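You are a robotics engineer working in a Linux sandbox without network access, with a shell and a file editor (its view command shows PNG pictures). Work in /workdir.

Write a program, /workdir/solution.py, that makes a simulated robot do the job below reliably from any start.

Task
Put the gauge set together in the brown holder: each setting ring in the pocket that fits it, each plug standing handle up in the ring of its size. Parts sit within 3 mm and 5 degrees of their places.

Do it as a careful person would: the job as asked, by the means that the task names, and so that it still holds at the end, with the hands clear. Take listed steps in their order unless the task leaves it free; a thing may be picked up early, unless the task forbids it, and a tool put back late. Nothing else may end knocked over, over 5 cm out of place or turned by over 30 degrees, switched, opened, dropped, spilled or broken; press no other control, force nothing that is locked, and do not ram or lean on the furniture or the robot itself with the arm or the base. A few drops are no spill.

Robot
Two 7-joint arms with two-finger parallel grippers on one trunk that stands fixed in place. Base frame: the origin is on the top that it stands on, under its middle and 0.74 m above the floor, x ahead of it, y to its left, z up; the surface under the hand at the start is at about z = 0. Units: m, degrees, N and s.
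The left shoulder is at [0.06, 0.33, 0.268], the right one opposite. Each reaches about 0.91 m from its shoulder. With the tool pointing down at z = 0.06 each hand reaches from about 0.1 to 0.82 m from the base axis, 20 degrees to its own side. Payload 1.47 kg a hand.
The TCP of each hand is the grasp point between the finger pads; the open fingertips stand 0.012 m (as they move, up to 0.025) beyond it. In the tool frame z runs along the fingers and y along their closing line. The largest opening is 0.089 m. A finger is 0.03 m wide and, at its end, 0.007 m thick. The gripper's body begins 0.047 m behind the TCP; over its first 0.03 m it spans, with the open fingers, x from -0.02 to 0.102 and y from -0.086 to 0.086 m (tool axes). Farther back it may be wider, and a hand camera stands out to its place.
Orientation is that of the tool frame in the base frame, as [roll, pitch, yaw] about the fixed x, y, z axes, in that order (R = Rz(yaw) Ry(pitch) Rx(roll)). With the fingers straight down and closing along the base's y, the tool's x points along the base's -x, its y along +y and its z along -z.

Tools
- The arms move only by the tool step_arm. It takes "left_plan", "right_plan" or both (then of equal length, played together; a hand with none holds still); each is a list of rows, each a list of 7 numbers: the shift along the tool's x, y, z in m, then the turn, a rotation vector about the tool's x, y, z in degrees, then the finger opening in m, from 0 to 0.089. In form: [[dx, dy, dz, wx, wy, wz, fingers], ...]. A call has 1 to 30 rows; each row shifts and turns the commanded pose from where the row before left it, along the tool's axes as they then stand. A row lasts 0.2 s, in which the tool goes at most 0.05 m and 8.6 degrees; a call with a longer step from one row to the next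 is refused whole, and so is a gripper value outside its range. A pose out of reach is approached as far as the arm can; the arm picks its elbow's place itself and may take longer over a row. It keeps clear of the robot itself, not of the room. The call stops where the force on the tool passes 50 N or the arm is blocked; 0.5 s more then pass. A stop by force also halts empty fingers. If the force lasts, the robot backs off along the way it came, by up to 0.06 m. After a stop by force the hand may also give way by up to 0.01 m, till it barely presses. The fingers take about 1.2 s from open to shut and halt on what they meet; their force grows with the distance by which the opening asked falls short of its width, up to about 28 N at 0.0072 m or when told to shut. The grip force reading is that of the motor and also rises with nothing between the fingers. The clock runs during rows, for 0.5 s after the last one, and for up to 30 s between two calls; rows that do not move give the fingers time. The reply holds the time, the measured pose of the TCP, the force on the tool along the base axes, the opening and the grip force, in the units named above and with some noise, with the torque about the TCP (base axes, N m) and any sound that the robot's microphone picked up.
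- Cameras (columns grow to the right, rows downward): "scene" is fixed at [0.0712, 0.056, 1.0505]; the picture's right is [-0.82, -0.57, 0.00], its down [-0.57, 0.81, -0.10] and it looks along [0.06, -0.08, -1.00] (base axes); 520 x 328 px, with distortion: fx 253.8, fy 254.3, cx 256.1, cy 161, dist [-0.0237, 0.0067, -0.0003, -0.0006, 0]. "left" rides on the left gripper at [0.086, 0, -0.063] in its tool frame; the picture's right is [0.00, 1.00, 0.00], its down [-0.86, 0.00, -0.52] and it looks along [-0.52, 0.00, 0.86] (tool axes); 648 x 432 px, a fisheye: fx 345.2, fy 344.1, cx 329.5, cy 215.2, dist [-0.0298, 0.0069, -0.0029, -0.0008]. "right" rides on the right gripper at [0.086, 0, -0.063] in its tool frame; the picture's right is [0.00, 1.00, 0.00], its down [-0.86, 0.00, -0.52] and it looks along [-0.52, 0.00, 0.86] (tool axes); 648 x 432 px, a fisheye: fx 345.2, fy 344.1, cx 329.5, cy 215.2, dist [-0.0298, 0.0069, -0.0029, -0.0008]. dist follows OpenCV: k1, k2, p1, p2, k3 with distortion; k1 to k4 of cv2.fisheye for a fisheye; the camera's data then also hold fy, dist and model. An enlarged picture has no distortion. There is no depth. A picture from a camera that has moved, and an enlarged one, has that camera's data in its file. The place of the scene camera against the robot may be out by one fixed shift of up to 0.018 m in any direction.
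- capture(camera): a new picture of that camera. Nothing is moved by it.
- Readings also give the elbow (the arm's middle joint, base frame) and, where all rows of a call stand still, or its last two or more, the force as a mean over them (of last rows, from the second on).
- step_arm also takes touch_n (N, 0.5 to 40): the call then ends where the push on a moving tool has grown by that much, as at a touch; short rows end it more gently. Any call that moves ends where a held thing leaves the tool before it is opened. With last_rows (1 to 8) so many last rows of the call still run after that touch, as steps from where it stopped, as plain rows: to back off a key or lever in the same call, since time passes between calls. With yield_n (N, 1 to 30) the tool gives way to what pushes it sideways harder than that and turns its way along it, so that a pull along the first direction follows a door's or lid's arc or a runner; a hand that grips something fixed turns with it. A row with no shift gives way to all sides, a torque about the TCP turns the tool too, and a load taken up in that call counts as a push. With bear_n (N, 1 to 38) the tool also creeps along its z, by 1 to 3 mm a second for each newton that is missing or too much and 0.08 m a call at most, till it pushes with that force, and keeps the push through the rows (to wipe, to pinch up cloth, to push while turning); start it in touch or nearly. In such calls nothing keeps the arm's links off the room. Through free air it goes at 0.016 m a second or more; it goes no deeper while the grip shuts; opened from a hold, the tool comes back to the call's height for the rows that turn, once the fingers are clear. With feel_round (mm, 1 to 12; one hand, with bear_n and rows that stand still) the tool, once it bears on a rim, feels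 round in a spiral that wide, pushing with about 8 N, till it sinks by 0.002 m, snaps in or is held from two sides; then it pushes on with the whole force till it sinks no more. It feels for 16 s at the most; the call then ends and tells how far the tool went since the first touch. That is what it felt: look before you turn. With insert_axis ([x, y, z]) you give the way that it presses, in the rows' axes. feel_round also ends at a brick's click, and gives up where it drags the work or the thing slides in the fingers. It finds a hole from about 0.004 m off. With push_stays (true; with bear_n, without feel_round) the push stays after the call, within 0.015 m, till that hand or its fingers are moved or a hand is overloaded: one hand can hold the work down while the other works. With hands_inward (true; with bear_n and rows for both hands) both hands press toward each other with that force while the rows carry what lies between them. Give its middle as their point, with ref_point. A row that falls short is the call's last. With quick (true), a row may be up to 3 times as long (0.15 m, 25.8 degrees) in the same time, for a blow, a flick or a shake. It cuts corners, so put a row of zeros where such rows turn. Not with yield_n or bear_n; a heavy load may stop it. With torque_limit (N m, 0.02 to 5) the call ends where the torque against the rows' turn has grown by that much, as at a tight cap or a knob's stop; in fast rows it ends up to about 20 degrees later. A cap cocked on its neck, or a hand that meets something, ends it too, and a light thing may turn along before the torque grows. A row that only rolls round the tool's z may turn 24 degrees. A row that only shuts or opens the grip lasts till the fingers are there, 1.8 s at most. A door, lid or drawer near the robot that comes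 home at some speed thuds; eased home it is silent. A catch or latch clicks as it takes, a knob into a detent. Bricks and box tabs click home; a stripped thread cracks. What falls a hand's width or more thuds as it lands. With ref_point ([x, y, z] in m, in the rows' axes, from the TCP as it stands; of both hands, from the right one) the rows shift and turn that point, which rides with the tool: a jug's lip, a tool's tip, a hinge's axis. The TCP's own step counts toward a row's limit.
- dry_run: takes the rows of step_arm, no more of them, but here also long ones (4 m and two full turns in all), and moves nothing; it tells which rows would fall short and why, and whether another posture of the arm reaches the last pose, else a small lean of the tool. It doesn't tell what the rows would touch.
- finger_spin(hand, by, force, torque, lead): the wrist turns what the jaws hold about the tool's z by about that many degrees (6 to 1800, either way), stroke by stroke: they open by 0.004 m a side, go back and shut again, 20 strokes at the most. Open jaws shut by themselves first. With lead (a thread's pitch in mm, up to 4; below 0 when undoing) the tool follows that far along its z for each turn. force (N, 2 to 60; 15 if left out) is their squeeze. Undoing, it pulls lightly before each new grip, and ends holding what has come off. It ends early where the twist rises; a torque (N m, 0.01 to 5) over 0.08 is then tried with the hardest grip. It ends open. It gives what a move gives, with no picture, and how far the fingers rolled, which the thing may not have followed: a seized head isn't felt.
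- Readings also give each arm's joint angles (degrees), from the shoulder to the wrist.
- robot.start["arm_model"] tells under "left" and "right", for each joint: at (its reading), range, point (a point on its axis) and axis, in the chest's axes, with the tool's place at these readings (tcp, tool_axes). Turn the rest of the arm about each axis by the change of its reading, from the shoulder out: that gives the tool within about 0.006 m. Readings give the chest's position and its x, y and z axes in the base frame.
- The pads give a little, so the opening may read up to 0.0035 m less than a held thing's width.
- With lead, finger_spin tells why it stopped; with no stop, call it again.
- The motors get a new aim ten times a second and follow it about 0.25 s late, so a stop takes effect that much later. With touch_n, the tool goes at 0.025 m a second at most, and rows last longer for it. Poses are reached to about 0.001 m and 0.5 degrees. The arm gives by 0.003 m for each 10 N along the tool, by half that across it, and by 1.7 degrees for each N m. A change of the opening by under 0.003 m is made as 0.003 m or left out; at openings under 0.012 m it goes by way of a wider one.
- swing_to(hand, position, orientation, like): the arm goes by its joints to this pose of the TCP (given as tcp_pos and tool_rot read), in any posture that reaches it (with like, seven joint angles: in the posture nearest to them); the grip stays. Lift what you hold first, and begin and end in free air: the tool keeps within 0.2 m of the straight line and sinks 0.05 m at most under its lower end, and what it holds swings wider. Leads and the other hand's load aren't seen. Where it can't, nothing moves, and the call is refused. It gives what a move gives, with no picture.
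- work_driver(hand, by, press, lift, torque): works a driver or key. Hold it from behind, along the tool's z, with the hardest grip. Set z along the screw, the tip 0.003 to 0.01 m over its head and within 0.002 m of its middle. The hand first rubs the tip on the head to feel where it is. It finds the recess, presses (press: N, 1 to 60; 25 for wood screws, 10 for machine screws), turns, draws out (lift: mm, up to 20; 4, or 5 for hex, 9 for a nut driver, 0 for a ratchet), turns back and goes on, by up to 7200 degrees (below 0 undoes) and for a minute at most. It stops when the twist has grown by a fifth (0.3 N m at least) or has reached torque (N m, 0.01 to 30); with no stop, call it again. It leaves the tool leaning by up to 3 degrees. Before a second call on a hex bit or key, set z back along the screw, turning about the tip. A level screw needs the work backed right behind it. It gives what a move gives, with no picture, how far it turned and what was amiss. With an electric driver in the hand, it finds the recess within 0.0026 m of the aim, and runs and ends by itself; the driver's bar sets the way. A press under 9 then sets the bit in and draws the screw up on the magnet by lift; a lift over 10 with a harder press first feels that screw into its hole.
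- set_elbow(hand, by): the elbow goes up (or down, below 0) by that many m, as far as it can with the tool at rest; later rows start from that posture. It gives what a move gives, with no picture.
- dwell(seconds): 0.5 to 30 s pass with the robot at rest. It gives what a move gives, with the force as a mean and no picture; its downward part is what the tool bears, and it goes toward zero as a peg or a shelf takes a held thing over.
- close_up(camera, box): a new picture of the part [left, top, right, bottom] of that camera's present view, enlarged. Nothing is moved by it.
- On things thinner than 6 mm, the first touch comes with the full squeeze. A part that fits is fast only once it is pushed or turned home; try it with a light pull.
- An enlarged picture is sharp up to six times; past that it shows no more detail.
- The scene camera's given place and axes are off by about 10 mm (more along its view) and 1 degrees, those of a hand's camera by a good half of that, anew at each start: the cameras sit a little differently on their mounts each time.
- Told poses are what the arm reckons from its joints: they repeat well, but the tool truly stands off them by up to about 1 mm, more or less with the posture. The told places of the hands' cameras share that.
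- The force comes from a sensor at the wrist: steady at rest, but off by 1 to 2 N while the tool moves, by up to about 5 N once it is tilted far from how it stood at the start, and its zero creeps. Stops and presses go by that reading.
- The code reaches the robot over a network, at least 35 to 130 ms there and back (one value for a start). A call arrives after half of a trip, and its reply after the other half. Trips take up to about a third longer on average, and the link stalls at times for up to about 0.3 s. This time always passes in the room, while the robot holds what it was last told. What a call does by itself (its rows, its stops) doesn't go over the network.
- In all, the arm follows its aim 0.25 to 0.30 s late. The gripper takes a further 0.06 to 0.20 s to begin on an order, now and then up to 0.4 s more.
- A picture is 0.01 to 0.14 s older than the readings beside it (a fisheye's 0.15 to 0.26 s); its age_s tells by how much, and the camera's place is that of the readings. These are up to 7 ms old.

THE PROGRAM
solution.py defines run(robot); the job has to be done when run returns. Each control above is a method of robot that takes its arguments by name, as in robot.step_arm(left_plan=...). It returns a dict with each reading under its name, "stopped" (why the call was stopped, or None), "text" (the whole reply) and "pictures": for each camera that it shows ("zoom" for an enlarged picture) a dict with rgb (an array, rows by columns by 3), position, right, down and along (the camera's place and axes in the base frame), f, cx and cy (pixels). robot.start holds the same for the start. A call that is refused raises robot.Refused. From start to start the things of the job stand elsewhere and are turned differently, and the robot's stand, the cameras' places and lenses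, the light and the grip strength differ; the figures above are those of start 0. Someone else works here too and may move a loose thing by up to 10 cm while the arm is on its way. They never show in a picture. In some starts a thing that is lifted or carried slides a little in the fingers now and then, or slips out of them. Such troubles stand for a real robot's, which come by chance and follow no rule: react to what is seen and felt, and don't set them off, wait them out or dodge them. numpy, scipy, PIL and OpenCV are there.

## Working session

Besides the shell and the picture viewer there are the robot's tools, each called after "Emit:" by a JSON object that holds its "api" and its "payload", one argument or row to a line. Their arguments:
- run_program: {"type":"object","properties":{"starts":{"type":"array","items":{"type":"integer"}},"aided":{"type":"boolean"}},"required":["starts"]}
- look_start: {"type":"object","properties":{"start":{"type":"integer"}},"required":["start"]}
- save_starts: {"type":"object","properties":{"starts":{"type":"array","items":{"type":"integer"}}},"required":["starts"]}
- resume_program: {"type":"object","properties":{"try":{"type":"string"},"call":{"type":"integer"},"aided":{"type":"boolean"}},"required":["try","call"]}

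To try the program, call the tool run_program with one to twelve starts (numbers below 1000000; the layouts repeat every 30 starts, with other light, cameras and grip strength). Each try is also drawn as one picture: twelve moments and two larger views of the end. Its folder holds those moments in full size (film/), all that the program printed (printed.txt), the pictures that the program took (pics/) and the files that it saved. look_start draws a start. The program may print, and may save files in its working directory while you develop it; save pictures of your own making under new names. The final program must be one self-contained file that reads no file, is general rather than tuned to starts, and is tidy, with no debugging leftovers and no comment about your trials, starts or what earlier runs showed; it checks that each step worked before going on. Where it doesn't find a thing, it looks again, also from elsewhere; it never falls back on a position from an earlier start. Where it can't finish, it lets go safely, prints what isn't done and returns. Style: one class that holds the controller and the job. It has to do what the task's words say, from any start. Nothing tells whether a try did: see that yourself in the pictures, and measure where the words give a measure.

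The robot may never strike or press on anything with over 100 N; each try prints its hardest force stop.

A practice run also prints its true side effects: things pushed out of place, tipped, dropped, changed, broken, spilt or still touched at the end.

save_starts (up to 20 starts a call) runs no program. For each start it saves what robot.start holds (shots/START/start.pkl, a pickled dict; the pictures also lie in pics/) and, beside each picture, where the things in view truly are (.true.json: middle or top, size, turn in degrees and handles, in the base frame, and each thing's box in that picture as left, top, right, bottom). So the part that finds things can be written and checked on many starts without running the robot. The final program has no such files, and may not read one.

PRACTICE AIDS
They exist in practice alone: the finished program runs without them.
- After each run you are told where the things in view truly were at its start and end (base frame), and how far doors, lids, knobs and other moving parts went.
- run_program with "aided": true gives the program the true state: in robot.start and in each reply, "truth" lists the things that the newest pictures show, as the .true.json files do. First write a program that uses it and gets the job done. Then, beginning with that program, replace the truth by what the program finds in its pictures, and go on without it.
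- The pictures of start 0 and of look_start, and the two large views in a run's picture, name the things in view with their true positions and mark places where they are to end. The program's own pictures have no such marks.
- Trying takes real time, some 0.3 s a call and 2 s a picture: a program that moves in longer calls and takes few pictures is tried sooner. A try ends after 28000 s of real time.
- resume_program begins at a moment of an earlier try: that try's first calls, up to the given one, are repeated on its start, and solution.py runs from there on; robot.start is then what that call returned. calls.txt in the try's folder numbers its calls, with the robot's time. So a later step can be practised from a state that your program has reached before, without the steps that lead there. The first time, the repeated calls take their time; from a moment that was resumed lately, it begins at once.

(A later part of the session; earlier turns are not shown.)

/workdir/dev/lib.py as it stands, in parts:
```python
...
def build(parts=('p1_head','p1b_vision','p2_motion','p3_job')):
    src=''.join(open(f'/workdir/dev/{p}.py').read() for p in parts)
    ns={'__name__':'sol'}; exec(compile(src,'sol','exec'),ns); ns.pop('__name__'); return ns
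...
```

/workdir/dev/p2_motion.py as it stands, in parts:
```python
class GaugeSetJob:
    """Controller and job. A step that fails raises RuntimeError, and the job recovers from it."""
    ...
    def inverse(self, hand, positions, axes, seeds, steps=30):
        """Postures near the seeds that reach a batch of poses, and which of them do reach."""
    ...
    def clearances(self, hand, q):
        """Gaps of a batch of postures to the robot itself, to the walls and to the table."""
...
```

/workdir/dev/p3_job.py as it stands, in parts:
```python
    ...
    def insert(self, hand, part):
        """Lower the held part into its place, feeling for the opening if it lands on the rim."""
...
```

```bash
cd /workdir && sed -n 1,260p dev/p3_job.py
```

```text
    # Finding the parts

    def part(self, kind, size):
        return next(part for part in self.parts if (part.kind, part.size) == (kind, size))

    def plug_places(self):
        return [middle_of("plug", part.pose) for part in self.parts if part.kind == "plug" and part.pose is not None]

    def is_known(self, seed):
        """Whether a seed is just a part whose place is known, as its view shows it."""
        sight = unit(seed.middle - seed.view.origin)
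        return any(np.linalg.norm(np.cross(middle_of(part.kind, part.pose) - seed.view.origin, sight)) < 0.014
                   for part in self.parts if part.kind == seed.kind and part.pose is not None)

    def look_at(self, seed, others, avoid):
        """Bring a camera to a seed, from a side where no other plug is in line and away from yaws to avoid."""
        yaws = np.arange(0, 360, 20)
        sights = np.c_[np.cos(np.radians(yaws)), np.sin(np.radians(yaws)), 0 * yaws]
        costs = np.zeros(len(yaws))
        for other in others:
            offset = (other - seed.middle) * [1, 1, 0]
            if 0.025 < np.linalg.norm(offset) < 0.12:
                costs[np.linalg.norm(np.cross(sights, offset), axis=1) < 0.028] = 5
        for sight in avoid:
            costs += 6 * (sights @ sight > 0.7)
        upright_plug = seed.kind == "plug" and seed.axis[2] > 0.9
        for hand in HANDS[::-1] if seed.middle[1] > 0.07 else HANDS:
            self.park(OTHER[hand])
            for pitch in (-18, -5) if upright_plug else (15, 0):
                if self.aim_camera(hand, seed.middle - 0.01 * UP, 0.21, yaws, pitch, costs):
                    avoid.append(unit(self.pose(hand)[1] @ self.camera[hand].along * [1, 1, 0]))
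                    return hand
        return None

    def inspect(self, seed, seeds, lying):
        """Pose and size of the part that a seed stands for, or None; adds what else is seen to the seeds."""
        others = self.plug_places() + [s.middle for s in seeds if s.kind == "plug" and s.score > 1.1]
        avoid, evidence = [], np.zeros(len(BORES))
        for _ in range(3):
            hand = self.look_at(seed, others, avoid)
            if hand is None:
                return None
            fresh = [s for s in seeds_in(self.overview(hand), seed.kind, lying) if not self.is_known(s)]
            seeds += fresh
            near = [s for s in fresh if np.linalg.norm(s.middle[:2] - seed.middle[:2]) < 0.035]
            if not near:
                return None
            seed = max(near, key=lambda s: s.score)
            guess = pose_at(seed.kind, seed.middle, align(UP, seed.axis))
            view = self.close_up(hand, outline_of(seed.kind, SIZES[-1], guess, 0.008))
            if seed.kind == "ring":
                fit = measure_ring(view, seed.middle, SIZES, 0.006)
                if fit.share > 0.6:
                    return fit
            else:
                fits = [measure_plug(view, seed.middle, seed.axis, size, 0.008) for size in SIZES]
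                evidence += [plug_size_evidence(view, fit) * (fit.share > 0.5) for fit in fits]
                fit = fits[evidence.argmax()]
                if fit.share > 0.6 and evidence.max() > max(0.1, 1.8 * np.sort(evidence)[-2]):
                    return fit
            if seed.score < 0.9:
                return None
        return None

    def identify(self, kind, views, lying=False):
        """Inspect what looks like a part of a kind in the views, until none is missing."""
        seeds, spent = [seed for view in views for seed in seeds_in(view, kind, lying)], []
        for _ in range(14):
            seeds = sorted((s for s in seeds if s.score > 0.8 and self.wall_gap(s.middle) > 0 and not self.is_known(s)
                            and all(np.linalg.norm(s.middle[:2] - place[:2]) > 0.022 for place in spent)),
                           key=lambda s: s.score)
            if not seeds or all(part.pose is not None for part in self.parts if part.kind == kind):
                return
            seed = seeds.pop()
            fit = self.inspect(seed, seeds, lying)
            spent.append(middle_of(kind, fit.pose) if fit else seed.middle)
            if fit and not self.part(kind, fit.size).done:
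                self.note_pose(self.part(kind, fit.size), fit.pose)

    def note_pose(self, part, pose):
        """Keep a part's pose, and take it out of the map of other things. A raised plug is in its stand."""
        part.pose = pose
        in_stand = part.kind == "plug" and pose[0][2] > STAND_FLOOR / 2 and tilt_of(pose[1]) < 45
        inside = self.footprint(part, 0.05 if in_stand else 0.008)
        self.terrain[inside] = np.minimum(self.terrain[inside], STAND_TOP * in_stand)

    def survey(self):
        """Find the holder, calibrate both cameras on it, and find the parts."""
        views = []
        for attempt in range(3):
            views += self.scan("right", attempt)
            self.pockets = self.find_pockets(views)
            if self.pockets is not None:
                break
        else:
            raise RuntimeError("the holder was not found")
        self.calibrate("right", views)
        left = self.scan("left")
        self.calibrate("left", left)
        for kind in ("ring", "plug"):
            self.identify(kind, views + left)

    def search(self, part, near):
        """Look for a missing part round the place where it was last, then all over the table."""
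        if near is not None:
            seed, avoid, views = Record(kind="ring", middle=np.r_[near[:2], 0.12]), [], []
            for _ in range(2):
                hand = self.look_at(seed, [], avoid)
                views = [self.overview(hand)] if hand else []
                self.identify(part.kind, views, lying=True)
                if part.pose is not None:
                    return
        for attempt in range(3):
            for hand in HANDS:
                self.identify(part.kind, self.scan(hand, attempt), lying=True)
                if part.pose is not None:
                    return
        raise RuntimeError("it was not found")

    # Planning grasps

    def seat(self, part):
        return np.r_[self.pockets[part.size], POCKET_FLOOR]

    @staticmethod
    def grip_width(part):
        return RING_DIAMETERS[part.size] if part.kind == "ring" else HANDLE_FLATS[part.size]

    def approach_width(self, part):
        return min(self.grip_width(part) + (0.022 if part.kind == "ring" else 0.03), OPEN)

    def grasp_pose(self, part, axes):
        """Where the tool takes a part at an orientation, with the fingertips clear of what it rests on."""
        tips = self.hand_points(self.grip_width(part))[:, 2].max() * axes[:, 2]
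        corner = tips[2] - 0.015 * abs(axes[2, 0])
        lowest = outline_of(part.kind, part.size, part.pose)[:, 2].min()
        if part.kind == "ring":
            middle = part.pose[0] + 0.6 * RING_HEIGHT * part.pose[1][:, 2]
            position = middle - tips
            position[2] = part.pose[0][2] + HOLDER_TOP - POCKET_FLOOR + 0.0017 - corner
        else:
            position = part.pose[0] + 0.055 * part.pose[1][:, 2] - tips + 0.015 * axes[:, 2]
            position[2] = max(position[2], max(lowest, 0.0) + 0.002 - corner)
        return position, axes

    def options_at(self, poses, points, skip, costs):
        """Options for rank(): tool poses with a hover point each, dearer the closer the hand comes to other things."""
        heights = self.heights(skip)
        maps = [ndimage.maximum_filter(heights, size) for size in (1, 3, 7)]
        options = []
        for (position, axes), cost in zip(poses, costs):
            placed = position + points @ axes.T
            crowding = [np.clip(self.overlap(m, placed).max() / 0.004, 0, 1) for m in maps]
            lift = SWING_HEIGHT - min(placed[:, 2].min(), skip.pose[0][2] if skip.pose else POCKET_FLOOR)
            hover = position + lift * UP - max(lift - 0.07, 0) * axes[:, 2] * [1, 1, 0]
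            options.append(Record(pose=(position, axes), hover=hover, cost=cost + np.dot(crowding, (20, 5, 1.5))))
        return options

    def pick_options(self, part, pitch):
        """Ways to take a part such that the tool has this pitch once the part is upright."""
        axes = part.pose[1]
        if tilt_of(axes) > 45:
            upright = align(axes[:, 2], UP)
            down = np.sign(pitch) * upright[:, 2]
            orientations, costs = [upright.T @ tool_axes(np.degrees(np.arctan2(down[1], down[0])), pitch)], [0]
        else:
            corner = np.degrees(np.arctan2(axes[1, 0], axes[0, 0])) if part.kind == "plug" else 0
            steps = np.arange(0, 360, 15)
            orientations = [tool_axes(corner + step, pitch) for step in steps]
            costs = [(0, 3, 6, 3)[step // 15 % 4] * (part.kind == "plug") for step in steps]
        poses = [self.grasp_pose(part, orientation) for orientation in orientations]
        return self.options_at(poses, self.hand_points(self.approach_width(part)), part, costs)

    def place_options(self, part, grip, foot):
        """Ways to stand a part upright on a spot, given its pose in the tool's frame."""
        level = align(tool_axes(0) @ grip[1][:, 2], UP) @ tool_axes(0)
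        orientations = [turn(yaw * UP) @ level for yaw in np.radians(np.arange(0, 360, 15))]
        poses = [(foot - axes @ grip[0], axes) for axes in orientations]
        return self.options_at(poses, self.hand_points(self.grip_width(part) + RELEASE), part, np.zeros(len(poses)))

    @staticmethod
    def seen_from(tool, pose):
        """A pose in the frame of the tool."""
        return (pose[0] - tool[0]) @ tool[1], tool[1].T @ pose[1]

    @staticmethod
    def distrust(part, plan):
        """Extra cost of a grasp that is like those already tried on a part."""
        return sum(7 * (old.hand == plan.hand and wrist_turn(old.posture) == wrist_turn(plan.posture))
                   + 8 * (abs(old.pose[1][:, 1] @ plan.pose[1][:, 1]) > 0.9) for old in part.plans)

    def plan_grasp(self, part):
        """The best grasp of a part, or None; it is direct if the same hand can go on to seat the part."""
        best = None
        for pitch, extra in PITCHES["lying" if tilt_of(part.pose[1]) > 45 else part.kind]:
            if best and best.cost < extra + 3:
                break
            options = self.pick_options(part, pitch)
            for hand in HANDS:
                picks = self.rank(hand, options)
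                if not picks:
                    continue
                grip = self.seen_from(picks[0].pose, part.pose)
                places = self.rank(hand, self.place_options(part, grip, self.seat(part)), moving=False)
                for pick in picks:
                    onward = [place.cost + 0.3 * np.linalg.norm(place.posture - pick.posture) for place in places
                              if wrist_turn(place.posture) == wrist_turn(pick.posture)]
                    pick.direct = min(onward, default=np.inf) < DETOUR_COST
                    pick.cost += extra + min(onward + [DETOUR_COST]) + self.distrust(part, pick)
                    if best is None or pick.cost < best.cost:
                        best = pick
        return best

    # Handling a part

    def lifted(self, hand, pose, height):
        """A pose raised until the lowest point of hand and load is at a height."""
        return pose[0] + max(height + self.lowest_point(hand, pose[1]) - pose[0][2], 0) * UP, pose[1]

    def measure(self, hand, part, pose, floor, reach):
        """Fit a part to a close view of a pose that it may have."""
        view = self.close_up(hand, outline_of(part.kind, part.size, pose, reach + 0.002))
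        middle = middle_of(part.kind, pose)
        if part.kind == "ring":
            return measure_ring(view, middle, [part.size], reach, floor)
        return measure_plug(view, middle, pose[1][:, 2], part.size, reach)

    def remeasure(self, hand, part):
        """Measure a part again where it is believed to be; it counts as missing if it isn't there."""
        fit = self.measure(hand, part, part.pose, 0.0, 0.01)
        if fit.share < 0.5:
            self.lose(part, middle_of(part.kind, part.pose))
            raise RuntimeError("it is no longer where it was")
        part.pose = fit.pose

    @staticmethod
    def lose(part, place):
        part.pose, part.last_seen, part.plans, part.done = None, place, [], False

    def holds(self, hand):
        part = self.load[hand]
        return part is not None and -0.004 < self.state[f"{hand}_width"] - self.grip_width(part) < 0.004

    def reach_for(self, part):
        """Bring an open hand over a part; returns the plan that is followed."""
        for _ in range(6):
            plan = self.plan_grasp(part)
            if plan is None:
                break
            part.plans.append(plan)
            hand = plan.hand
            self.park(OTHER[hand])
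            above = self.lifted(hand, plan.pose, CLEAR_HEIGHT)
            if self.travel(hand, (plan.hover, plan.pose[1]), plan.posture) and self.in_reach(hand, above, plan.pose):
                self.opening[hand] = self.approach_width(part)
                self.go(hand, above)
                return plan
        raise RuntimeError("no hand can reach it")
```

```bash
cd /workdir && sed -n 261,500p dev/p3_job.py; cat dev/trace.py dev/drop.py dev/probe2.py dev/lib.py dev/ed.py tr.sh tmp/show.py
```

```text
    def pick(self, part):
        """Take a part; returns the plan that was followed."""
        plan = self.reach_for(part)
        hand, axes = plan.hand, plan.pose[1]
        self.remeasure(hand, part)
        goal = self.grasp_pose(part, axes)
        self.go(hand, self.lifted(hand, goal, CLEAR_HEIGHT))
        self.go(hand, goal, step=0.005, touch_n=4)
        self.remeasure(hand, part)
        goal = self.grasp_pose(part, axes)
        if np.linalg.norm(goal[0] - self.pose(hand)[0]) > 0.001:
            self.go(hand, goal, step=0.005)
        self.load[hand] = part
        part.grip = self.seen_from(self.pose(hand), part.pose)
        self.set_fingers(hand, 0.0)
        if not self.holds(hand):
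            raise RuntimeError("the fingers did not close on it")
        part.pose = None
        return plan

    def measure_grip(self, hand, view):
        """Find the held part in a close view: as it was last, or slid and turned in the fingers."""
        part, (position, axes) = self.load[hand], view.tool
        middle = position + axes @ middle_of(part.kind, part.grip)

        def best_fit(leans, slack):
            guesses = [pose_at(part.kind, middle, axes @ turn([0, lean, 0]) @ part.grip[1] @ turn(spin * UP))
                       for lean in np.radians(leans) for spin in (HANDLE_SPINS if part.kind == "plug" else [0])]
            return fit_pose(view, part.kind, part.size, guesses, slack, 0.012, held=True)

        firm, slid = best_fit([0], HELD_SLACK), best_fit([0, -7, 7, -15, 15, -24, 24], SLID_SLACK)
        fit = slid if slid.quality > firm.quality + 0.08 else firm
        if fit.quality > 0.45:
            part.grip = self.seen_from(view.tool, fit.pose)
        return fit

    def held_outline(self, hand, margin):
        part, (position, axes) = self.load[hand], self.pose(hand)
        return position + outline_of(part.kind, part.size, part.grip, margin) @ axes.T

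    def upright_at(self, hand, foot):
        """The tool pose nearest the present one that stands the held part upright on a spot."""
        grip, axes = self.load[hand].grip, self.aim[hand][1]
        axes = align(axes @ grip[1][:, 2], UP) @ axes
        return foot - axes @ grip[0], axes

    def foot_height(self, hand):
        position, axes = self.pose(hand)
        return (position + axes @ self.load[hand].grip[0])[2]

    def carry(self, hand, foot):
        """Bring the held part upright over a spot, if the hand finds a way there."""
        part = self.load[hand]
        self.rise(hand, CLEAR_HEIGHT)
        options = [option for option in self.rank(hand, self.place_options(part, part.grip, foot))
                   if wrist_turn(option.posture) == wrist_turn(self.joints(hand))]
        for option in options[:6]:
            above = self.lifted(hand, option.pose, CLEAR_HEIGHT)
            similar = np.abs(option.posture - self.joints(hand)).max() < 1.5 and tilt_of(self.aim[hand][1] @ part.grip[1]) < 20
            if not (similar and self.in_reach(hand, above, option.pose)):
                if not (self.travel(hand, (option.hover, option.pose[1]), option.posture)
                        and self.in_reach(hand, above, option.pose)):
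                    continue
            self.go(hand, above, step=0.03)
            return True
        return False

    def sight_seat(self, hand, part):
        """Measure the held part and the place that it goes to in one picture; returns that place."""
        seat = self.seat(part)
        view = self.close_up(hand, np.vstack([self.held_outline(hand, 0.008),
                                              outline_of("ring", part.size, (seat, np.eye(3)), 0.004)]))
        self.measure_grip(hand, view)
        if part.kind == "ring":
            rim = self.pocket_rim(view, seat, POCKET_RADII[part.size], 0.004)
            return np.r_[rim.middle[:2], POCKET_FLOOR] if rim else seat
        ring = self.part("ring", part.size)
        fit = measure_ring(view, seat + RING_HEIGHT * UP, [part.size], 0.004, POCKET_FLOOR)
        if self.sits(ring, fit):
            return np.r_[fit.pose[0][:2], POCKET_FLOOR]
        if ring.doubted:
            return seat
        ring.doubted, ring.done = True, False
        raise RuntimeError("its ring does not seem to sit right")

    def insert(self, hand, part):
        """Lower the held part into its place, feeling for the opening if it lands on the rim."""
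        rim = HOLDER_TOP if part.kind == "ring" else POCKET_FLOOR + RING_HEIGHT
        home = POCKET_FLOOR + (0.002 if part.kind == "ring" else 0.004)
        for attempt in range(3):
            seat = self.sight_seat(hand, part)
            over = np.r_[seat[:2], rim + 0.012]
            self.go(hand, self.upright_at(hand, over), step=0.02)
            self.measure_grip(hand, self.close_up(hand, self.held_outline(hand, 0.01)))
            self.go(hand, self.upright_at(hand, over))
            self.move(hand, self.upright_at(hand, seat - 0.005 * UP), step=0.002, touch_n=3)
            if self.holds(hand) and self.foot_height(hand) > home:
                self.state = self.robot.step_arm(**{f"{hand}_plan": self.still(hand, 5)}, bear_n=6, feel_round=4 + attempt,
                                                 insert_axis=(-self.aim[hand][1][2]).tolist())
                self.aim[hand] = self.pose(hand)
            if not self.holds(hand):
                raise RuntimeError("it slipped out of the fingers")
            if self.foot_height(hand) <= home:
                return
            self.rise(hand, CLEAR_HEIGHT)
        raise RuntimeError("it does not go in")

    def release(self, hand):
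        """Let go of the held part and draw the hand up."""
        part, (position, axes) = self.load[hand], self.pose(hand)
        self.set_fingers(hand, self.state[f"{hand}_width"] + RELEASE)
        part.pose, self.load[hand] = (position + axes @ part.grip[0], axes @ part.grip[1]), None
        self.rise(hand, CLEAR_HEIGHT)
        self.set_fingers(hand, OPEN)

    def sits(self, part, fit):
        """Whether a fit shows a part upright on the floor of its pocket."""
        offset = fit.pose[0] - self.seat(part)
        return fit.share > 0.5 and np.linalg.norm(offset[:2]) < 0.004 and abs(offset[2]) < 0.003 and tilt_of(fit.pose[1]) < 3

    def confirm(self, part, hand=None):
        """Check that a part is in its place: from where a hand is, then from other sides."""
        seated = (self.seat(part), np.eye(3))
        seed, avoid = Record(kind=part.kind, middle=middle_of(part.kind, seated), axis=UP), []
        for look in range(3):
            if look or hand is None:
                hand = self.look_at(seed, self.plug_places(), avoid)
            if hand and self.sits(part, self.measure(hand, part, seated, POCKET_FLOOR, 0.006)):
                part.pose, part.done = seated, True
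                return True
        self.lose(part, seated[0])
        return False

    def free_spot(self, near):
        """The foot of a free place on the bare table, close to a point."""
        room = ndimage.distance_transform_edt(self.heights() == 0) * CELL
        grid = level_grid(MAP_X, MAP_Y, 0.0)
        cost = np.linalg.norm(grid[..., :2] - near[:2], axis=-1) + 10 * np.clip(0.07 - room, 0, None)
        return grid[np.unravel_index(cost.argmin(), cost.shape)]

    def put_down(self, hand, spot):
        """Lower the held part onto a spot under the hand and let go of it."""
        self.measure_grip(hand, self.close_up(hand, self.held_outline(hand, 0.01)))
        self.go(hand, self.upright_at(hand, spot + 0.02 * UP), step=0.02)
        self.move(hand, self.upright_at(hand, spot - 0.01 * UP), step=0.002, touch_n=2)
        self.release(hand)

    def set_aside(self, hand):
        """Stand the held part on a free place, if possible on one that both hands reach."""
        for near in ([0.38, 0.03 * SIDE[hand]], [0.36, 0.2 * SIDE[hand]], self.pose(hand)[0]):
            spot = self.free_spot(np.array(near))
            if self.carry(hand, spot):
                return self.put_down(hand, spot)
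        raise RuntimeError("there is no free place within reach")

    def assemble(self, part):
        """One attempt to bring a part from wherever it is to its place."""
        if part.pose is not None and np.linalg.norm(part.pose[0] - self.seat(part)) < 0.005 and self.confirm(part):
            return
        if part.pose is None:
            self.search(part, part.last_seen)
        plan = self.pick(part)
        if not (plan.direct and self.carry(plan.hand, self.seat(part))):
            return self.set_aside(plan.hand)
        self.insert(plan.hand, part)
        self.release(plan.hand)
        if not self.confirm(part, plan.hand):
            raise RuntimeError("it does not sit right")

    def recover(self, hand):
        """After a failed step: put down what is held, or note that it is lost, and lift the hand."""
        part = self.load[hand]
        if self.holds(hand):
            self.set_aside(hand)
        elif part:
            position, axes = self.pose(hand)
            self.lose(part, position + axes @ part.grip[0])
            self.load[hand] = None
            self.set_fingers(hand, self.approach_width(part))
        self.rise(hand, CLEAR_HEIGHT)

    def let_go(self, hand):
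        """The last resort for a held part: straight down until it rests on something."""
        position, axes = self.aim[hand]
        for _ in range(3):
            if self.foot_height(hand) < 0.002 or self.move(hand, (position - self.foot_height(hand) * UP, axes), step=0.005, touch_n=2):
                break
        self.release(hand)

    def attempt(self, topic, step, *arguments):
        """Run a step; tell what went wrong if it fails."""
        try:
            step(*arguments)
        except self.troubles as trouble:
            print(f"Trouble with {topic}: {trouble}.")
            return False
        return True

    def free_hands(self):
        for hand in HANDS:
            topic = f"the {hand} hand"
            if not any(self.attempt(topic, self.recover, hand) for _ in range(2)) and self.load[hand]:
                self.attempt(topic, self.let_go, hand)

    @staticmethod
    def name(part):
        return f"the {BORES[part.size] * 1000:.0f} mm {part.kind}"

    def next_part(self):
        """The first part that is still worth a try; a plug has to wait for its ring."""
        return next((part for part in self.parts if not part.done and part.tries < TRIES
                     and (part.kind == "ring" or self.part("ring", part.size).done)), None)

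    def final_check(self):
        """Look at each pair once more, since later work may have disturbed it."""
        for size in SIZES:
            ring, plug = self.part("ring", size), self.part("plug", size)
            if ring.done:
                self.confirm(plug if plug.done else ring)

    def run(self):
        if any(self.attempt("the survey", self.survey) for _ in range(2)):
            while self.next_part():
                while part := self.next_part():
                    part.tries += 1
                    if not self.attempt(self.name(part), self.assemble, part):
                        self.free_hands()
                self.attempt("the final check", self.final_check)
        for hand in HANDS:
            self.attempt(f"the {hand} hand", self.park, hand)
        missing = [self.name(part) for part in self.parts if not part.done]
        print(f"Not in place: {', '.join(missing)}." if missing else "All rings and plugs are in place.")


def run(robot):
    GaugeSetJob(robot).run()


import pickle, time, traceback
_T=open('trace.txt','w'); _LOG={'views':[]}; _S=Record(n=0,truth=[],time=0,depth=0,job=None)
np.set_printoptions(suppress=True,linewidth=200)
def _p(*a): print(f'{_S.n:3d} {_S.time:6.1f}','  '*_S.depth,*a,file=_T,flush=True)
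def _mm(v): return np.round(np.asarray(v)*1000,1).tolist()
class Spy:
    def __init__(s,robot): s.r=robot; s.start=robot.start; s.Refused=robot.Refused
    def __getattr__(s,name):
        f=getattr(s.r,name)
        def g(**k):
            _S.n+=1
            try: r=f(**k)
            except s.Refused as e:
                _p('REFUSED',name,str(e)[:160],np.round(k.get('position',0),3),np.round(k.get('like',0))); raise
            _S.time=r.get('time',_S.time)
            if name in('capture','close_up'): _S.truth=r.get('truth') or []
            if name=='dry_run' and 'every row' not in r['text']: _p('dry',r['text'][:230].replace('\n',' '))
            if name in('step_arm','swing_to'):
                h=k.get('hand') or ('left' if 'left_plan' in k else 'right')
                opt={a:b for a,b in k.items() if a in('touch_n','feel_round')}
                snd=[l for l in r['text'].split('\n') if 'sound' in l.lower() or 'heard' in l.lower()]
                far=name=='swing_to' and np.abs(np.array(r[h+'_joint angles'])-k['like']).max()>20
                if r['stopped'] or opt or snd or far: _p(name,h,opt,_mm(r[h+'_tcp_pos']),'F',r[h+'_contact_force'],'w',r[h+'_width'],(r['stopped'] or '').split('; the commanded')[0][14:],snd,(np.round(k['like']),r[h+'_joint angles']) if far else '')
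            return r
        return g
def _err(kind,pose,truth):
    c=pose[0]+pose[1][:,2]*(0.009 if kind=='ring' else 0.035)
    T=[t for t in truth if kind in t['name']]
    s=f'at {_mm(pose[0])} tilt {tilt_of(pose[1]):.1f}'
    if not T: return s
    t=min(T,key=lambda t:np.linalg.norm(c-t['centre']))
    return s+f" err {_mm(c-t['centre'])} true tilt {t['tilt']} size {t['size'][:2]}"
def _fit(f): return 'None' if f is None else f'{f.kind}{f.size} q{f.quality:.2f} sh{np.round(f.shares,2)} '+_err(f.kind,f.pose,_S.truth)
def _wrap(name,before=None,after=None):
    f=getattr(GaugeSetJob,name)
    def g(self,*a,**k):
        if before: _p(name,before(self,*a,**k)); _S.depth+=1
        try: r=f(self,*a,**k)
        except RuntimeError as e:
            if before: _p('!!',e)
            raise
        finally:
            if before: _S.depth-=1
        if after: _p(name,'->',after(self,r,*a,**k))
        return r
    setattr(GaugeSetJob,name,g)
_mv=GaugeSetJob.make_view
def _make_view(self,hand,picture):
    v=_mv(self,hand,picture); v.truth=_S.truth; v.n=_S.n; v.width=self.state[f'{hand}_width']; _LOG['views'].append(v); return v
GaugeSetJob.make_view=_make_view
_mr,_mp,_pe=measure_ring,measure_plug,plug_size_evidence
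def measure_ring(v,*a,**k): f=_mr(v,*a,**k); v.fit=f; _p('measure',_fit(f)); return f
def measure_plug(v,*a,**k): f=_mp(v,*a,**k); v.fit=f; _p('measure',_fit(f)); return f
def plug_size_evidence(*a): e=_pe(*a); _p('evidence',a[1].size,np.round(e,2)); return e
_fp=fit_pose
def fit_pose(v,*a,**k): f=_fp(v,*a,**k); _S.prev=_S.last; _S.last=f; return f
_S.last=None
_wrap('calibrate',after=lambda j,r,h,v:f'{h} {_mm(j.mount[h][:3])} {np.round(np.degrees(j.mount[h][3:]),2)} {_mm(j.pockets)} {j.table.front:.3f} {j.table.right:.3f}')
_wrap('inspect',before=lambda j,s,*a:f'{s.kind} {s.score:.2f} {_mm(s.middle)} {np.round(s.axis,1)}')
_wrap('assemble',before=lambda j,p:j.name(p))
_wrap('search',before=lambda j,p,n:n)
_wrap('recover',before=lambda j,*a:'')
_wrap('set_aside',before=lambda j,h:h)
_wrap('let_go',before=lambda j,h:h)
_wrap('final_check',before=lambda j:'')
_wrap('pick',after=lambda j,r,p:f"{r.hand} cost {r.cost:.1f} direct {r.direct} q {np.round(np.degrees(j.joints(r.hand)))} w {j.state[r.hand+'_width']} grip {_mm(p.grip[0])}")
def _mg(j,f,h,v):
    v.fit=f; g=j.load[h].grip
    return f'[{"firm" if f is _S.prev else "SLID"} {_S.prev.quality:.2f} {_S.last.quality:.2f}] '+_fit(f)+f' grip {_mm(g[0])} axis {np.round(np.degrees(g[1][:2,2]),1)}'
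_wrap('measure_grip',after=_mg)
_wrap('carry',after=lambda j,r,h,f:f'{r} q {np.round(np.degrees(j.joints(h)))}')
_wrap('sight_seat',after=lambda j,r,h,p:f'{_mm(r-j.seat(p))}')
_wrap('insert',after=lambda j,r,h,p:f'foot {j.foot_height(h)*1000:.1f}')
_wrap('sits',after=lambda j,r,p,f:f'{r} off {_mm(f.pose[0]-j.seat(p))}')
def run(robot):
    j=GaugeSetJob(Spy(robot)); t=time.time()
    try: j.run()
    finally:
        for v in _LOG['views']: v.features={}
        _LOG.update(mount=j.mount,pockets=j.pockets,terrain=j.terrain,table=j.table)
        pickle.dump(_LOG,open('log.pkl','wb'))
        _p('real',time.time()-t,'cpu',time.process_time())

_carry=GaugeSetJob.carry
def _drop_carry(self,hand,foot):
    part=self.load[hand]
    if not hasattr(self,'rng'): self.rng=np.random.default_rng(int(abs(self.pockets[0,1]+self.mount['left'][0])*1e6))
    if not getattr(part,'dropped',False) and part.kind in DROP:
        part.dropped=True
        mode=self.rng.choice(3)
        self.rise(hand, CLEAR_HEIGHT)
        if mode==2: _carry(self,hand,foot+np.r_[self.rng.normal(0,0.008,2),0])
        if mode==1: _carry(self,hand,(foot+self.pose(hand)[0])/2*[1,1,0]+[0.04,0,0])
        p,a=self.aim[hand]
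        self.move(hand,(p,a@turn([0,self.rng.normal(0,0.15),0])))
        self.set_fingers(hand, self.grip_width(part)+0.012); self.set_fingers(hand,0)
        _p('TEST DROP',mode,_mm(self.pose(hand)[0]))
        raise RuntimeError('test drop')
    return _carry(self,hand,foot)
GaugeSetJob.carry=_drop_carry
DROP=('plug',)

import re,pickle
def run(robot):
    j=GaugeSetJob(robot); j.terrain[:]=0
    D=[]; hand='left'; sh=np.array([0.06,0.33,0])
    j.park('right')
    for flip in (1,0):
      for ang in (-85,-45,0):
        d=np.array([np.cos(np.radians(ang)),np.sin(np.radians(ang)),0])
        for yaw in range(0,360,45):
          for pitch in (0,-15):
            ax=tool_axes(yaw+ang,pitch); pos=sh+0.22*d+0.17*UP
            opts=[o for o in j.rank(hand,[Record(pose=(pos,ax),hover=pos,cost=0)]) if abs(wrist_turn(o.posture))==flip]
            if not opts: print('none',ang,yaw,flip); continue
            if not j.travel(hand,(pos,ax),opts[0].posture): print('no visit',ang,yaw,pitch,flip,np.round(np.degrees(opts[0].posture))); continue
            for z in (0.03,0.08,0.125,0.17):
                    rs=np.arange(0.21,0.04,-0.01)
                    poses=[(sh+0.22*d+z*UP,ax)]+[(sh+r*d+z*UP,ax) for r in rs]
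                    rows=j.rows(hand,poses,step=10,degrees=300)
                    tx=robot.dry_run(**{hand+'_plan':rows})['text']
                    m=re.search(r'\(row (\d+): ([^;]*);',tx)
                    if m: D.append(dict(hand=hand,q=j.joints(hand),ax=ax,pos=poses[int(m[1])-1][0]+0.005*d,row=int(m[1]),why=m[2],yaw=yaw,pitch=pitch,flip=flip,z=z,ang=ang))
    pickle.dump(D,open('D.pkl','wb'))
import sys, pickle, glob, json, numpy as np, cv2, importlib
sys.path.insert(0,'/workdir')
def build(parts=('p1_head','p1b_vision','p2_motion','p3_job')):
    src=''.join(open(f'/workdir/dev/{p}.py').read() for p in parts)
    ns={'__name__':'sol'}; exec(compile(src,'sol','exec'),ns); ns.pop('__name__'); return ns
def logs(pat='009'):
    out={}
    for d in sorted(glob.glob(f'/workdir/runs/{pat}_start*')):
        try: out[int(d.split('start')[1])]=pickle.load(open(d+'/log.pkl','rb'))
        except FileNotFoundError: pass
    return dict(sorted(out.items()))
def mont(ims,cols,out):
    H=max(i.shape[0] for i in ims);W=max(i.shape[1] for i in ims)
    ims=[cv2.copyMakeBorder(i if i.ndim==3 else cv2.cvtColor(i,cv2.COLOR_GRAY2RGB),0,H-i.shape[0],0,W-i.shape[1],0) for i in ims]
    while len(ims)%cols: ims.append(np.zeros_like(ims[0]))
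    cv2.imwrite(out,np.vstack([np.hstack(ims[i:i+cols]) for i in range(0,len(ims),cols)])[...,::-1])

def draw(ns,view,fit,im=None):
    im=view.rgb.copy() if im is None else im
    marks,scale=ns['edge_marks'](view,fit.kind,fit.size,fit.pose)
    for m,c in zip(marks,((255,0,0),(255,255,0))):
        for p in m.pixels:
            if np.isfinite(p).all() and abs(p).max()<2000: cv2.circle(im,tuple(np.int32(p*16)),20 if scale>1500 else 6,c,-1,cv2.LINE_AA,4)
    return im
def sub(path,old,new,cnt=1):
    s=open(path).read()
    assert s.count(old)>=1,(path,old)
    assert cnt!=1 or s.count(old)==1,(path,old,s.count(old))
    open(path,'w').write(s.replace(old,new))
def between(path,a,b,new):
    s=open(path).read(); i=s.index(a); k=s.index(b,i)
    open(path,'w').write(s[:i]+new+s[k:])
h='dev/p1_head.py'; v='dev/p1b_vision.py'; m='dev/p2_motion.py'; j='dev/p3_job.py'
#!/bin/sh
# tr.sh run from to
awk -v a=$2 -v b=$3 '$1>=a && $1<=b' runs/$1/trace.txt | sed 's/it found no way there; nothing moved//; s/the force on the tool changed by as much as was asked/TOUCH/; s/it sank and bears again, or is held from two sides/SANK/; s/ size \[[^]]*\]//' | cut -c1-${4:-230}
import sys; sys.path.insert(0,'dev')
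from lib import *
ns=build(); globals().update(ns)
run=sys.argv[1]; L=pickle.load(open(f'runs/{run}/log.pkl','rb')); ims=[]
for n in map(int,sys.argv[2:]):
    v=[v for v in L['views'] if v.n==n][0]
    im=draw(ns,v,v.fit) if hasattr(v,'fit') else v.rgb.copy()
    im=cv2.resize(im,None,fx=420/im.shape[0],fy=420/im.shape[0]); cv2.putText(im,str(n),(5,15),0,0.5,(255,255,0)); ims.append(im)
mont(ims,3 if max(i.shape[1] for i in ims)<430 else 2,'tmp/a.png')
```

View /workdir/start0/pics/000_scene.png

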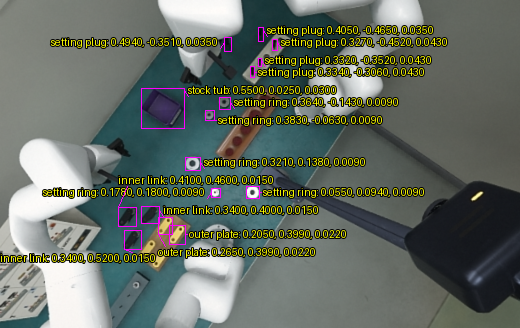

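```bash
cd /workdir && cat tmp/t22.py; echo ------; cat tmp/t23.py; echo -----; cat runs/016_start0/printed.txt | head -70; python3 -c "
import pickle,collections
D=pickle.load(open('runs/016_start0/D.pkl','rb'))
print(len(D)); print(collections.Counter(d['why'][:90] for d in D))"
```

```text
import sys; sys.path.insert(0,'dev')
from lib import *
ns=build(); globals().update(ns)
D=pickle.load(open('runs/013_start0/D.pkl','rb'))
st=pickle.load(open('shots/0/start.pkl','rb')); j=GaugeSetJob(Record(start=st,Refused=Exception))
import collections
print(collections.Counter((d['hand'],d['flip'],d['why'],d['row']==1) for d in D))
for hand in HANDS:
  for flip in (0,1):
    print(hand,flip)
    for yaw in sorted({d['yaw'] for d in D if d['flip']==flip}):
        line=f'{yaw:3d} '
        for z in (0.03,0.1,0.17,0.24):
            line+=' | '
            for ang in (-85,-60,-35,-10):
                d=[d for d in D if (d['hand'],d['flip'],d['yaw'],d['z'],d['ang'])==(hand,flip,yaw,z,ang)]
                if not d: line+='  --   '; continue
                d=d[0]
                q,ok=j.inverse(hand,d['pos'][None],d['ax'][None],d['q'][None]); d['qq']=q[0]
                c=j.clearances(hand,q)[0][0]
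                line+=f"{31-d['row']:2d}{'o' if 'other' in d['why'] else 'b' if 'body' in d['why'] else '?'}{c*1000:3.0f} "
        print(line)
pickle.dump(D,open('tmp/D.pkl','wb'))
------
import sys; sys.path.insert(0,'dev')
from lib import *
ns=build(); globals().update(ns)
D=[d for d in pickle.load(open('tmp/D.pkl','rb')) if 'other' in d['why'] and d['hand']=='right' and d['row']>1]
st=pickle.load(open('shots/0/start.pkl','rb')); j=GaugeSetJob(Record(start=st,Refused=Exception))
q=np.array([d['qq'] for d in D]); hand='right'
tcp,tool,points,axes=j.forward(hand,q)
ot,_,op,oa=j.forward('left',D[0]['qo'][None]); op=op[0]; oa=oa[0]; print(op.round(3),oa.round(2))
S,U,E,W=op[[0,2,3,4]]; A=-oa[1]
def model(x,detail=False):
    HS=HAND_SPHERES.copy()
    forearm=points[:,None,4]+SIDE[hand]*axes[:,None,4]*np.array([0,.08,.16])[:,None]
    c=np.concatenate([tcp[:,None]+HS[:,:3]@tool.transpose(0,2,1),forearm],1); r=np.r_[HS[:,3],.055,.045,.045]
    caps=[(S*[1,1,0],S-.1*UP,x[0]),(S-.1*UP,S,x[1]),(S+x[2]*A,S+x[3]*A,x[4]),(S+x[5]*A,U,x[6]),(E,W,.075),(W,ot[0],.075)]
    g=np.array([segment_distance(c,a,b)-r-rr for a,b,rr in caps])
    if detail: return g
    return g.min((0,2))
from scipy.optimize import least_squares
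best=None
rng=np.random.default_rng(0)
x0=np.array([.075,.07,-.04,.05,.07,.05,.07])
for k in range(20):
    f=least_squares(lambda x:np.r_[model(x),0.05*(x-x0)],x0+rng.normal(0,.015,7),loss='soft_l1',f_scale=0.01)
    if best is None or f.cost<best.cost: best=f
print(best.x.round(3)); r=model(best.x); print(np.percentile(r,[0,5,25,50,75,95,100]).round(3))
g=model(best.x,True)
for i in np.argsort(-np.abs(r))[:25]:
    d=D[i]; k=np.unravel_index(g[:,i].argmin(),g[:,i].shape); print(d['flip'],d['yaw'],d['z'],d['ang'],round(r[i]*1000),k,np.degrees(d['qq']).round())
print()
for x in ([.075,.075,-.04,.09,.07,.09,.06],[.075,.08,-.03,.10,.07,.08,.065],[.075,.085,-.03,.11,.06,.09,.065],[.075,.08,0,.11,.07,.11,.05],[.078,.078,0,.09,.078,0,.078],[.08,.08,0,.10,.08,0,.08]):
    r=model(np.array(x)); fl=np.array([d['flip'] for d in D])==1
    print(x,np.percentile(r[~fl],[0,5,25,50,75,95,100]).round(3),np.percentile(r[fl],[0,25,50,75,100]).round(3))
-----
no visit -85 0 0 1 [  22.  -26.   48.  144. -157.  -56.  -31.]
no visit -45 0 0 1 [ -18.  -26.   48.  144. -157.  -56.  -31.]
no visit 0 0 0 1 [ -63.  -26.   48.  144. -157.  -56.  -31.]
372
Counter({"the arm would meet the robot's body": 293, 'joint 4 at its end (1 is at the shoulder)': 37, 'joint 2, 4 at its end (1 is at the shoulder)': 32, 'joint 4, 7 at its end (1 is at the shoulder)': 6, 'joint 1, 5 at its end (1 is at the shoulder)': 2, 'joint 1 at its end (1 is at the shoulder)': 2})
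```

```bash
cd /workdir && cat > tmp/t30.py <<'E'
import sys; sys.path.insert(0,'dev')
from lib import *
ns=build(); globals().update(ns)
D=pickle.load(open('runs/016_start0/D.pkl','rb'))
st=pickle.load(open('shots/0/start.pkl','rb')); j=GaugeSetJob(Record(start=st,Refused=Exception))
hand='left'
for flip in (0,1):
  for pitch in (0,-15):
    print('flip',flip,'pitch',pitch)
    for yaw in sorted({d['yaw'] for d in D if d['flip']==flip}):
        line=f'{yaw:3d} '
        for z in (0.03,0.08,0.125,0.17):
            line+=' | '
            for ang in (-85,-45,0):
                d=[d for d in D if (d['pitch'],d['flip'],d['yaw'],d['z'],d['ang'])==(pitch,flip,yaw,z,ang)]
                if not d: line+='  --   '; continue
                d=d[0]
                q,ok=j.inverse(hand,d['pos'][None],d['ax'][None],d['q'][None]); d['qq']=q[0]; d['ok']=ok[0]
                c=j.clearances(hand,q)[0][0]
                line+=f"{23-d['row']:2d}{'o' if 'other' in d['why'] else 'b' if 'body' in d['why'] else 'j'}{c*1000:3.0f} "
        print(line)
pickle.dump(D,open('tmp/D2.pkl','wb'))
E
python3 tmp/t30.py
```

```text
flip 0 pitch 0
  0  | 17j -5 20b 12 20b 12  | 17b  2 19b 17 19b 17  | 17b  6 17b  6 17b  6  | 17b 14 17b 14 17b 14 
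 45  | 17j -5 17j -5 17j -5  | 15j -2 15j -2 15j -2  | 11b-10 11b-10 11b-10  | 12b  3 12b  3 12b  3 
 90  | 17j -5 17j -5 17j -5  | 15j -2 15j -2 15j -2  | 15b  4 15b  4 15b  4  | 14b  3 14b  3 14b  3 
135  | 17j -5 17j -5 17j -5  | 15j -2 15j -2 15j -2  | 11j -9 11j-15 11j-21  | 12b  3 12b  3 12b  3 
180  | 17j -5 17j -5 17j -5  | 15j -2 15j -2 15j -2  | 12b -2 12b -2 12b -2  | 12b 24 12b 24 12b 24 
225  | 17j -5 17j -5 17j -5  | 15j -2 15j -2 15j -2  | 11j-21 11j-11 11j-10  | 11b -6 11b -6 11b -6 
270  | 17j -5 17j -5 17j -5  | 15j -2 15j -2 15j -2  | 15b  4 15b  4 15b  4  | 14b  3 14b  3 14b  3 
315  | 18b -3 18b -3 18b -3  | 16j -1 16j -1 16j -1  | 12j -6 12j -6 12j -6  | 12b  3 12b  3 12b  3 
flip 0 pitch -15
  0  | 22j -0 22b -0 22b -0  | 22j -4 22b -4 22b -4  | 19j  4 22b  6 22b  6  | 18b  9 18b  9 18b  9 
 45  | 21b -2 21b -2 21b -2  | 20j -2 20j -2 20j -2  | 15j -2 15j -2 15j -2  | 13b  0 13b -0 13b -0 
 90  | 15j -5 15j -5 16b -4  | 14b -5 14b -5 15b  3  | 15b  5 15b  5 15b  5  | 14b  3 14b  3 14b  3 
135  | 22b-21 11j -5 12b -4  | 22b  3 11b -6 12b  4  | 10b-15 10b-16 11b -6  | 10b-16 10b-16 11b -6 
180  | 10j -5 10j -5 10j -5  |  9b -2  9b -3  9b -3  |  9b -3  9b -3  9b -3  | 10b  7 10b  7 10b  7 
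225  | 12b -4 12b -4 12b -4  | 11b -6 13b 13 13b 13  | 10b-15 11b -6 11b -6  | 10b-16 11b -6 11b -6 
270  | 15j -4 16b -4 16b -4  | 14j -5 15b  3 15b  3  | 15b  5 15b  5 15b  5  | 13b -6 13b -6 13b -7 
315  | 20j -3 20j -3 20j -3  | 20j -2 20j -2 20j -2  | 17j  8 17j  8 17j  8  | 14b 12 14b 12 14b 12 
flip 1 pitch 0
  0  |   --     --     --    |   --     --     --    |   --     --     --    |   --     --     --   
 45  | 13b  4 13b  4 15b 23  | 12b -6 12b -6 12b -6  | 12b -6 12b -6 12b -6  | 15b 15 15b 15 15b 15 
 90  | 14b -6 15b  4 16b 14  | 14b -6 14b -6 15b  4  | 14b -6 14b -6 14b -6  | 14b  3 14b  3 14b  3 
135  | 12b -6 11b-15 12b -6  | 12b -6 11b-15 12b -6  | 11b-15 11b-15 11b-15  | 13b  3 12b  3 12b  3 
180  | 13b  9 11b -7 12b  2  | 13b  7 11b-10 12b -2  | 12b -2 12b -1 12b -2  | 12b 10 13b 20 13b 19 
225  | 22j 10 12b -6 12b -6  | 11b-15 12b -6 12b -6  | 11b-15 11b-15 11b-15  | 11b -8 11b-16 11b-16 
270  | 22j 26 15b  4 16b 14  | 14b -6 14b -6 15b  4  | 15b  4 15b  4 15b  4  | 15b 12 15b 12 15b 12 
315  | 12b -6 13b  4 12b -6  | 12b -6 12b -6 12b -6  | 11b-15 11b-15 11b-15  | 13b  8 12b -1 12b -7 
flip 1 pitch -15
  0  | 19b  9 20b 19 20b 19  | 18b -1 18b -1 19b  9  | 18b -1 18b -1 18b -1  | 18b  9 18b  9 18b  9 
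 45  | 21b 19 21b 42 21b 42  | 15b -5 15b -5 15b -5  | 15b  5 15b  5 15b  5  | 16b 23 16b 23 16b 23 
 90  | 16b 15 15b  5 16b 14  | 17b 17 14b -5 15b  4  | 16b 14 15b  4 15b  4  | 17b 30 14b  3 13b -7 
135  | 22b-21 10b-16 12b  4  | 22b  3 11b -6 12b  4  | 14b 22 10b-16 11b -6  | 15b 31 10b-16 11b -6 
180  | 10b  7  9b -3 10b  7  | 12b 26  8b-12  8b-12  | 15b 53  9b -4  9b -4  | 16b 66 10b  7 10b  7 
225  | 22j 22 12b  4 12b  4  | 22j 42 12b  4 12b  4  | 10b-16 11b -6 11b -6  | 10b-16 11b -6 11b -6 
270  | 14b -5 15b  4 16b 14  | 14b -5 14b -5 15b  4  | 14b -5 14b -5 14b -6  | 13b -6 13b -6 15b 12 
315  | 14b -1 14b -1 14b-17  | 13b -6 13b -6 14b-14  | 12b-15 12b-15 14b -4  | 14b 12 14b 12 14b  6 
```

```bash
cd /workdir && python3 - <<'E'
import pickle,numpy as np
for r in ('015_start7','015_start12'):
    L=pickle.load(open(f'runs/{r}/log.pkl','rb'))
    seen=set()
    for v in L['views']:
        for t in v.truth:
            if 'plug' in t['name']:
                k=(tuple(np.round(t['centre'],2)),round(t['tilt']/5))
                if k not in seen and v.width>0.03 :
                    seen.add(k); print(r,v.n,t['centre'],t['tilt'],t['size'],t.get('turn'))
print(t)
E
ls runs/015_start12 runs/015_start12/film
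```

```text
015_start7 4 [0.351, -0.471, 0.043] 0 [0.016, 0.014, 0.07] None
015_start7 4 [0.327, -0.568, 0.043] 0 [0.017, 0.014, 0.07] None
015_start7 4 [0.362, -0.426, 0.043] 0 [0.017, 0.016, 0.07] None
015_start7 4 [0.543, -0.334, 0.035] 0 [0.02, 0.02, 0.07] None
015_start7 4 [0.566, -0.219, 0.035] 0 [0.025, 0.025, 0.07] None
015_start7 342 [0.353, -0.27, 0.007] 90 [0.016, 0.014, 0.07] None
015_start7 386 [0.275, -0.036, 0.047] 0 [0.016, 0.014, 0.07] None
015_start7 410 [0.366, -0.3, 0.007] 90 [0.017, 0.014, 0.07] None
015_start7 618 [0.275, -0.091, 0.047] 0 [0.017, 0.014, 0.07] None
015_start7 644 [0.188, -0.183, 0.008] 90 [0.017, 0.016, 0.07] None
015_start7 843 [0.276, -0.152, 0.047] 0 [0.017, 0.016, 0.07] None
015_start7 867 [0.282, -0.211, 0.065] 0 [0.02, 0.02, 0.07] None
015_start7 1607 [0.274, -0.219, 0.047] 0 [0.02, 0.02, 0.07] None
015_start7 1716 [0.275, -0.292, 0.047] 0 [0.025, 0.025, 0.07] None
015_start12 4 [0.357, -0.464, 0.043] 0 [0.016, 0.014, 0.07] None
015_start12 4 [0.346, -0.563, 0.043] 0 [0.017, 0.014, 0.07] None
015_start12 4 [0.362, -0.418, 0.043] 0 [0.017, 0.016, 0.07] None
015_start12 4 [0.359, -0.302, 0.035] 0 [0.02, 0.02, 0.07] None
015_start12 4 [0.508, -0.311, 0.035] 0 [0.025, 0.025, 0.07] None
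015_start12 373 [0.425, -0.514, 0.007] 90 [0.016, 0.014, 0.07] None
015_start12 479 [0.355, -0.33, 0.035] 0 [0.017, 0.014, 0.07] None
015_start12 552 [0.275, -0.091, 0.047] 0 [0.017, 0.014, 0.07] None
015_start12 575 [0.353, -0.244, 0.008] 90 [0.017, 0.016, 0.07] None
015_start12 691 [0.343, -0.367, 0.01] 91 [0.02, 0.02, 0.07] None
015_start12 714 [0.34, -0.361, 0.009] 92 [0.02, 0.02, 0.07] None
015_start12 734 [0.275, -0.218, 0.047] 0 [0.02, 0.02, 0.07] None
015_start12 757 [0.182, -0.354, 0.011] 95 [0.025, 0.025, 0.07] None
{'name': 'stock tub', 'centre': [0.6, -0.025, 0.03], 'size': [0.1, 0.13, 0.06], 'yaw': -87.0, 'tilt': 0, 'foot_top_z': [0.0, 0.06]}
runs/015_start12:
calls.txt
film
film.png
log.pkl
pics
printed.txt
solution.py
trace.txt

runs/015_start12/film:
00_0s.png
01_42s.png
02_78s.png
03_132s.png
04_181s.png
05_256s.png
06_355s.png
07_491s.png
08_677s.png
09_796s.png
10_934s.png
11_1043s.png
```

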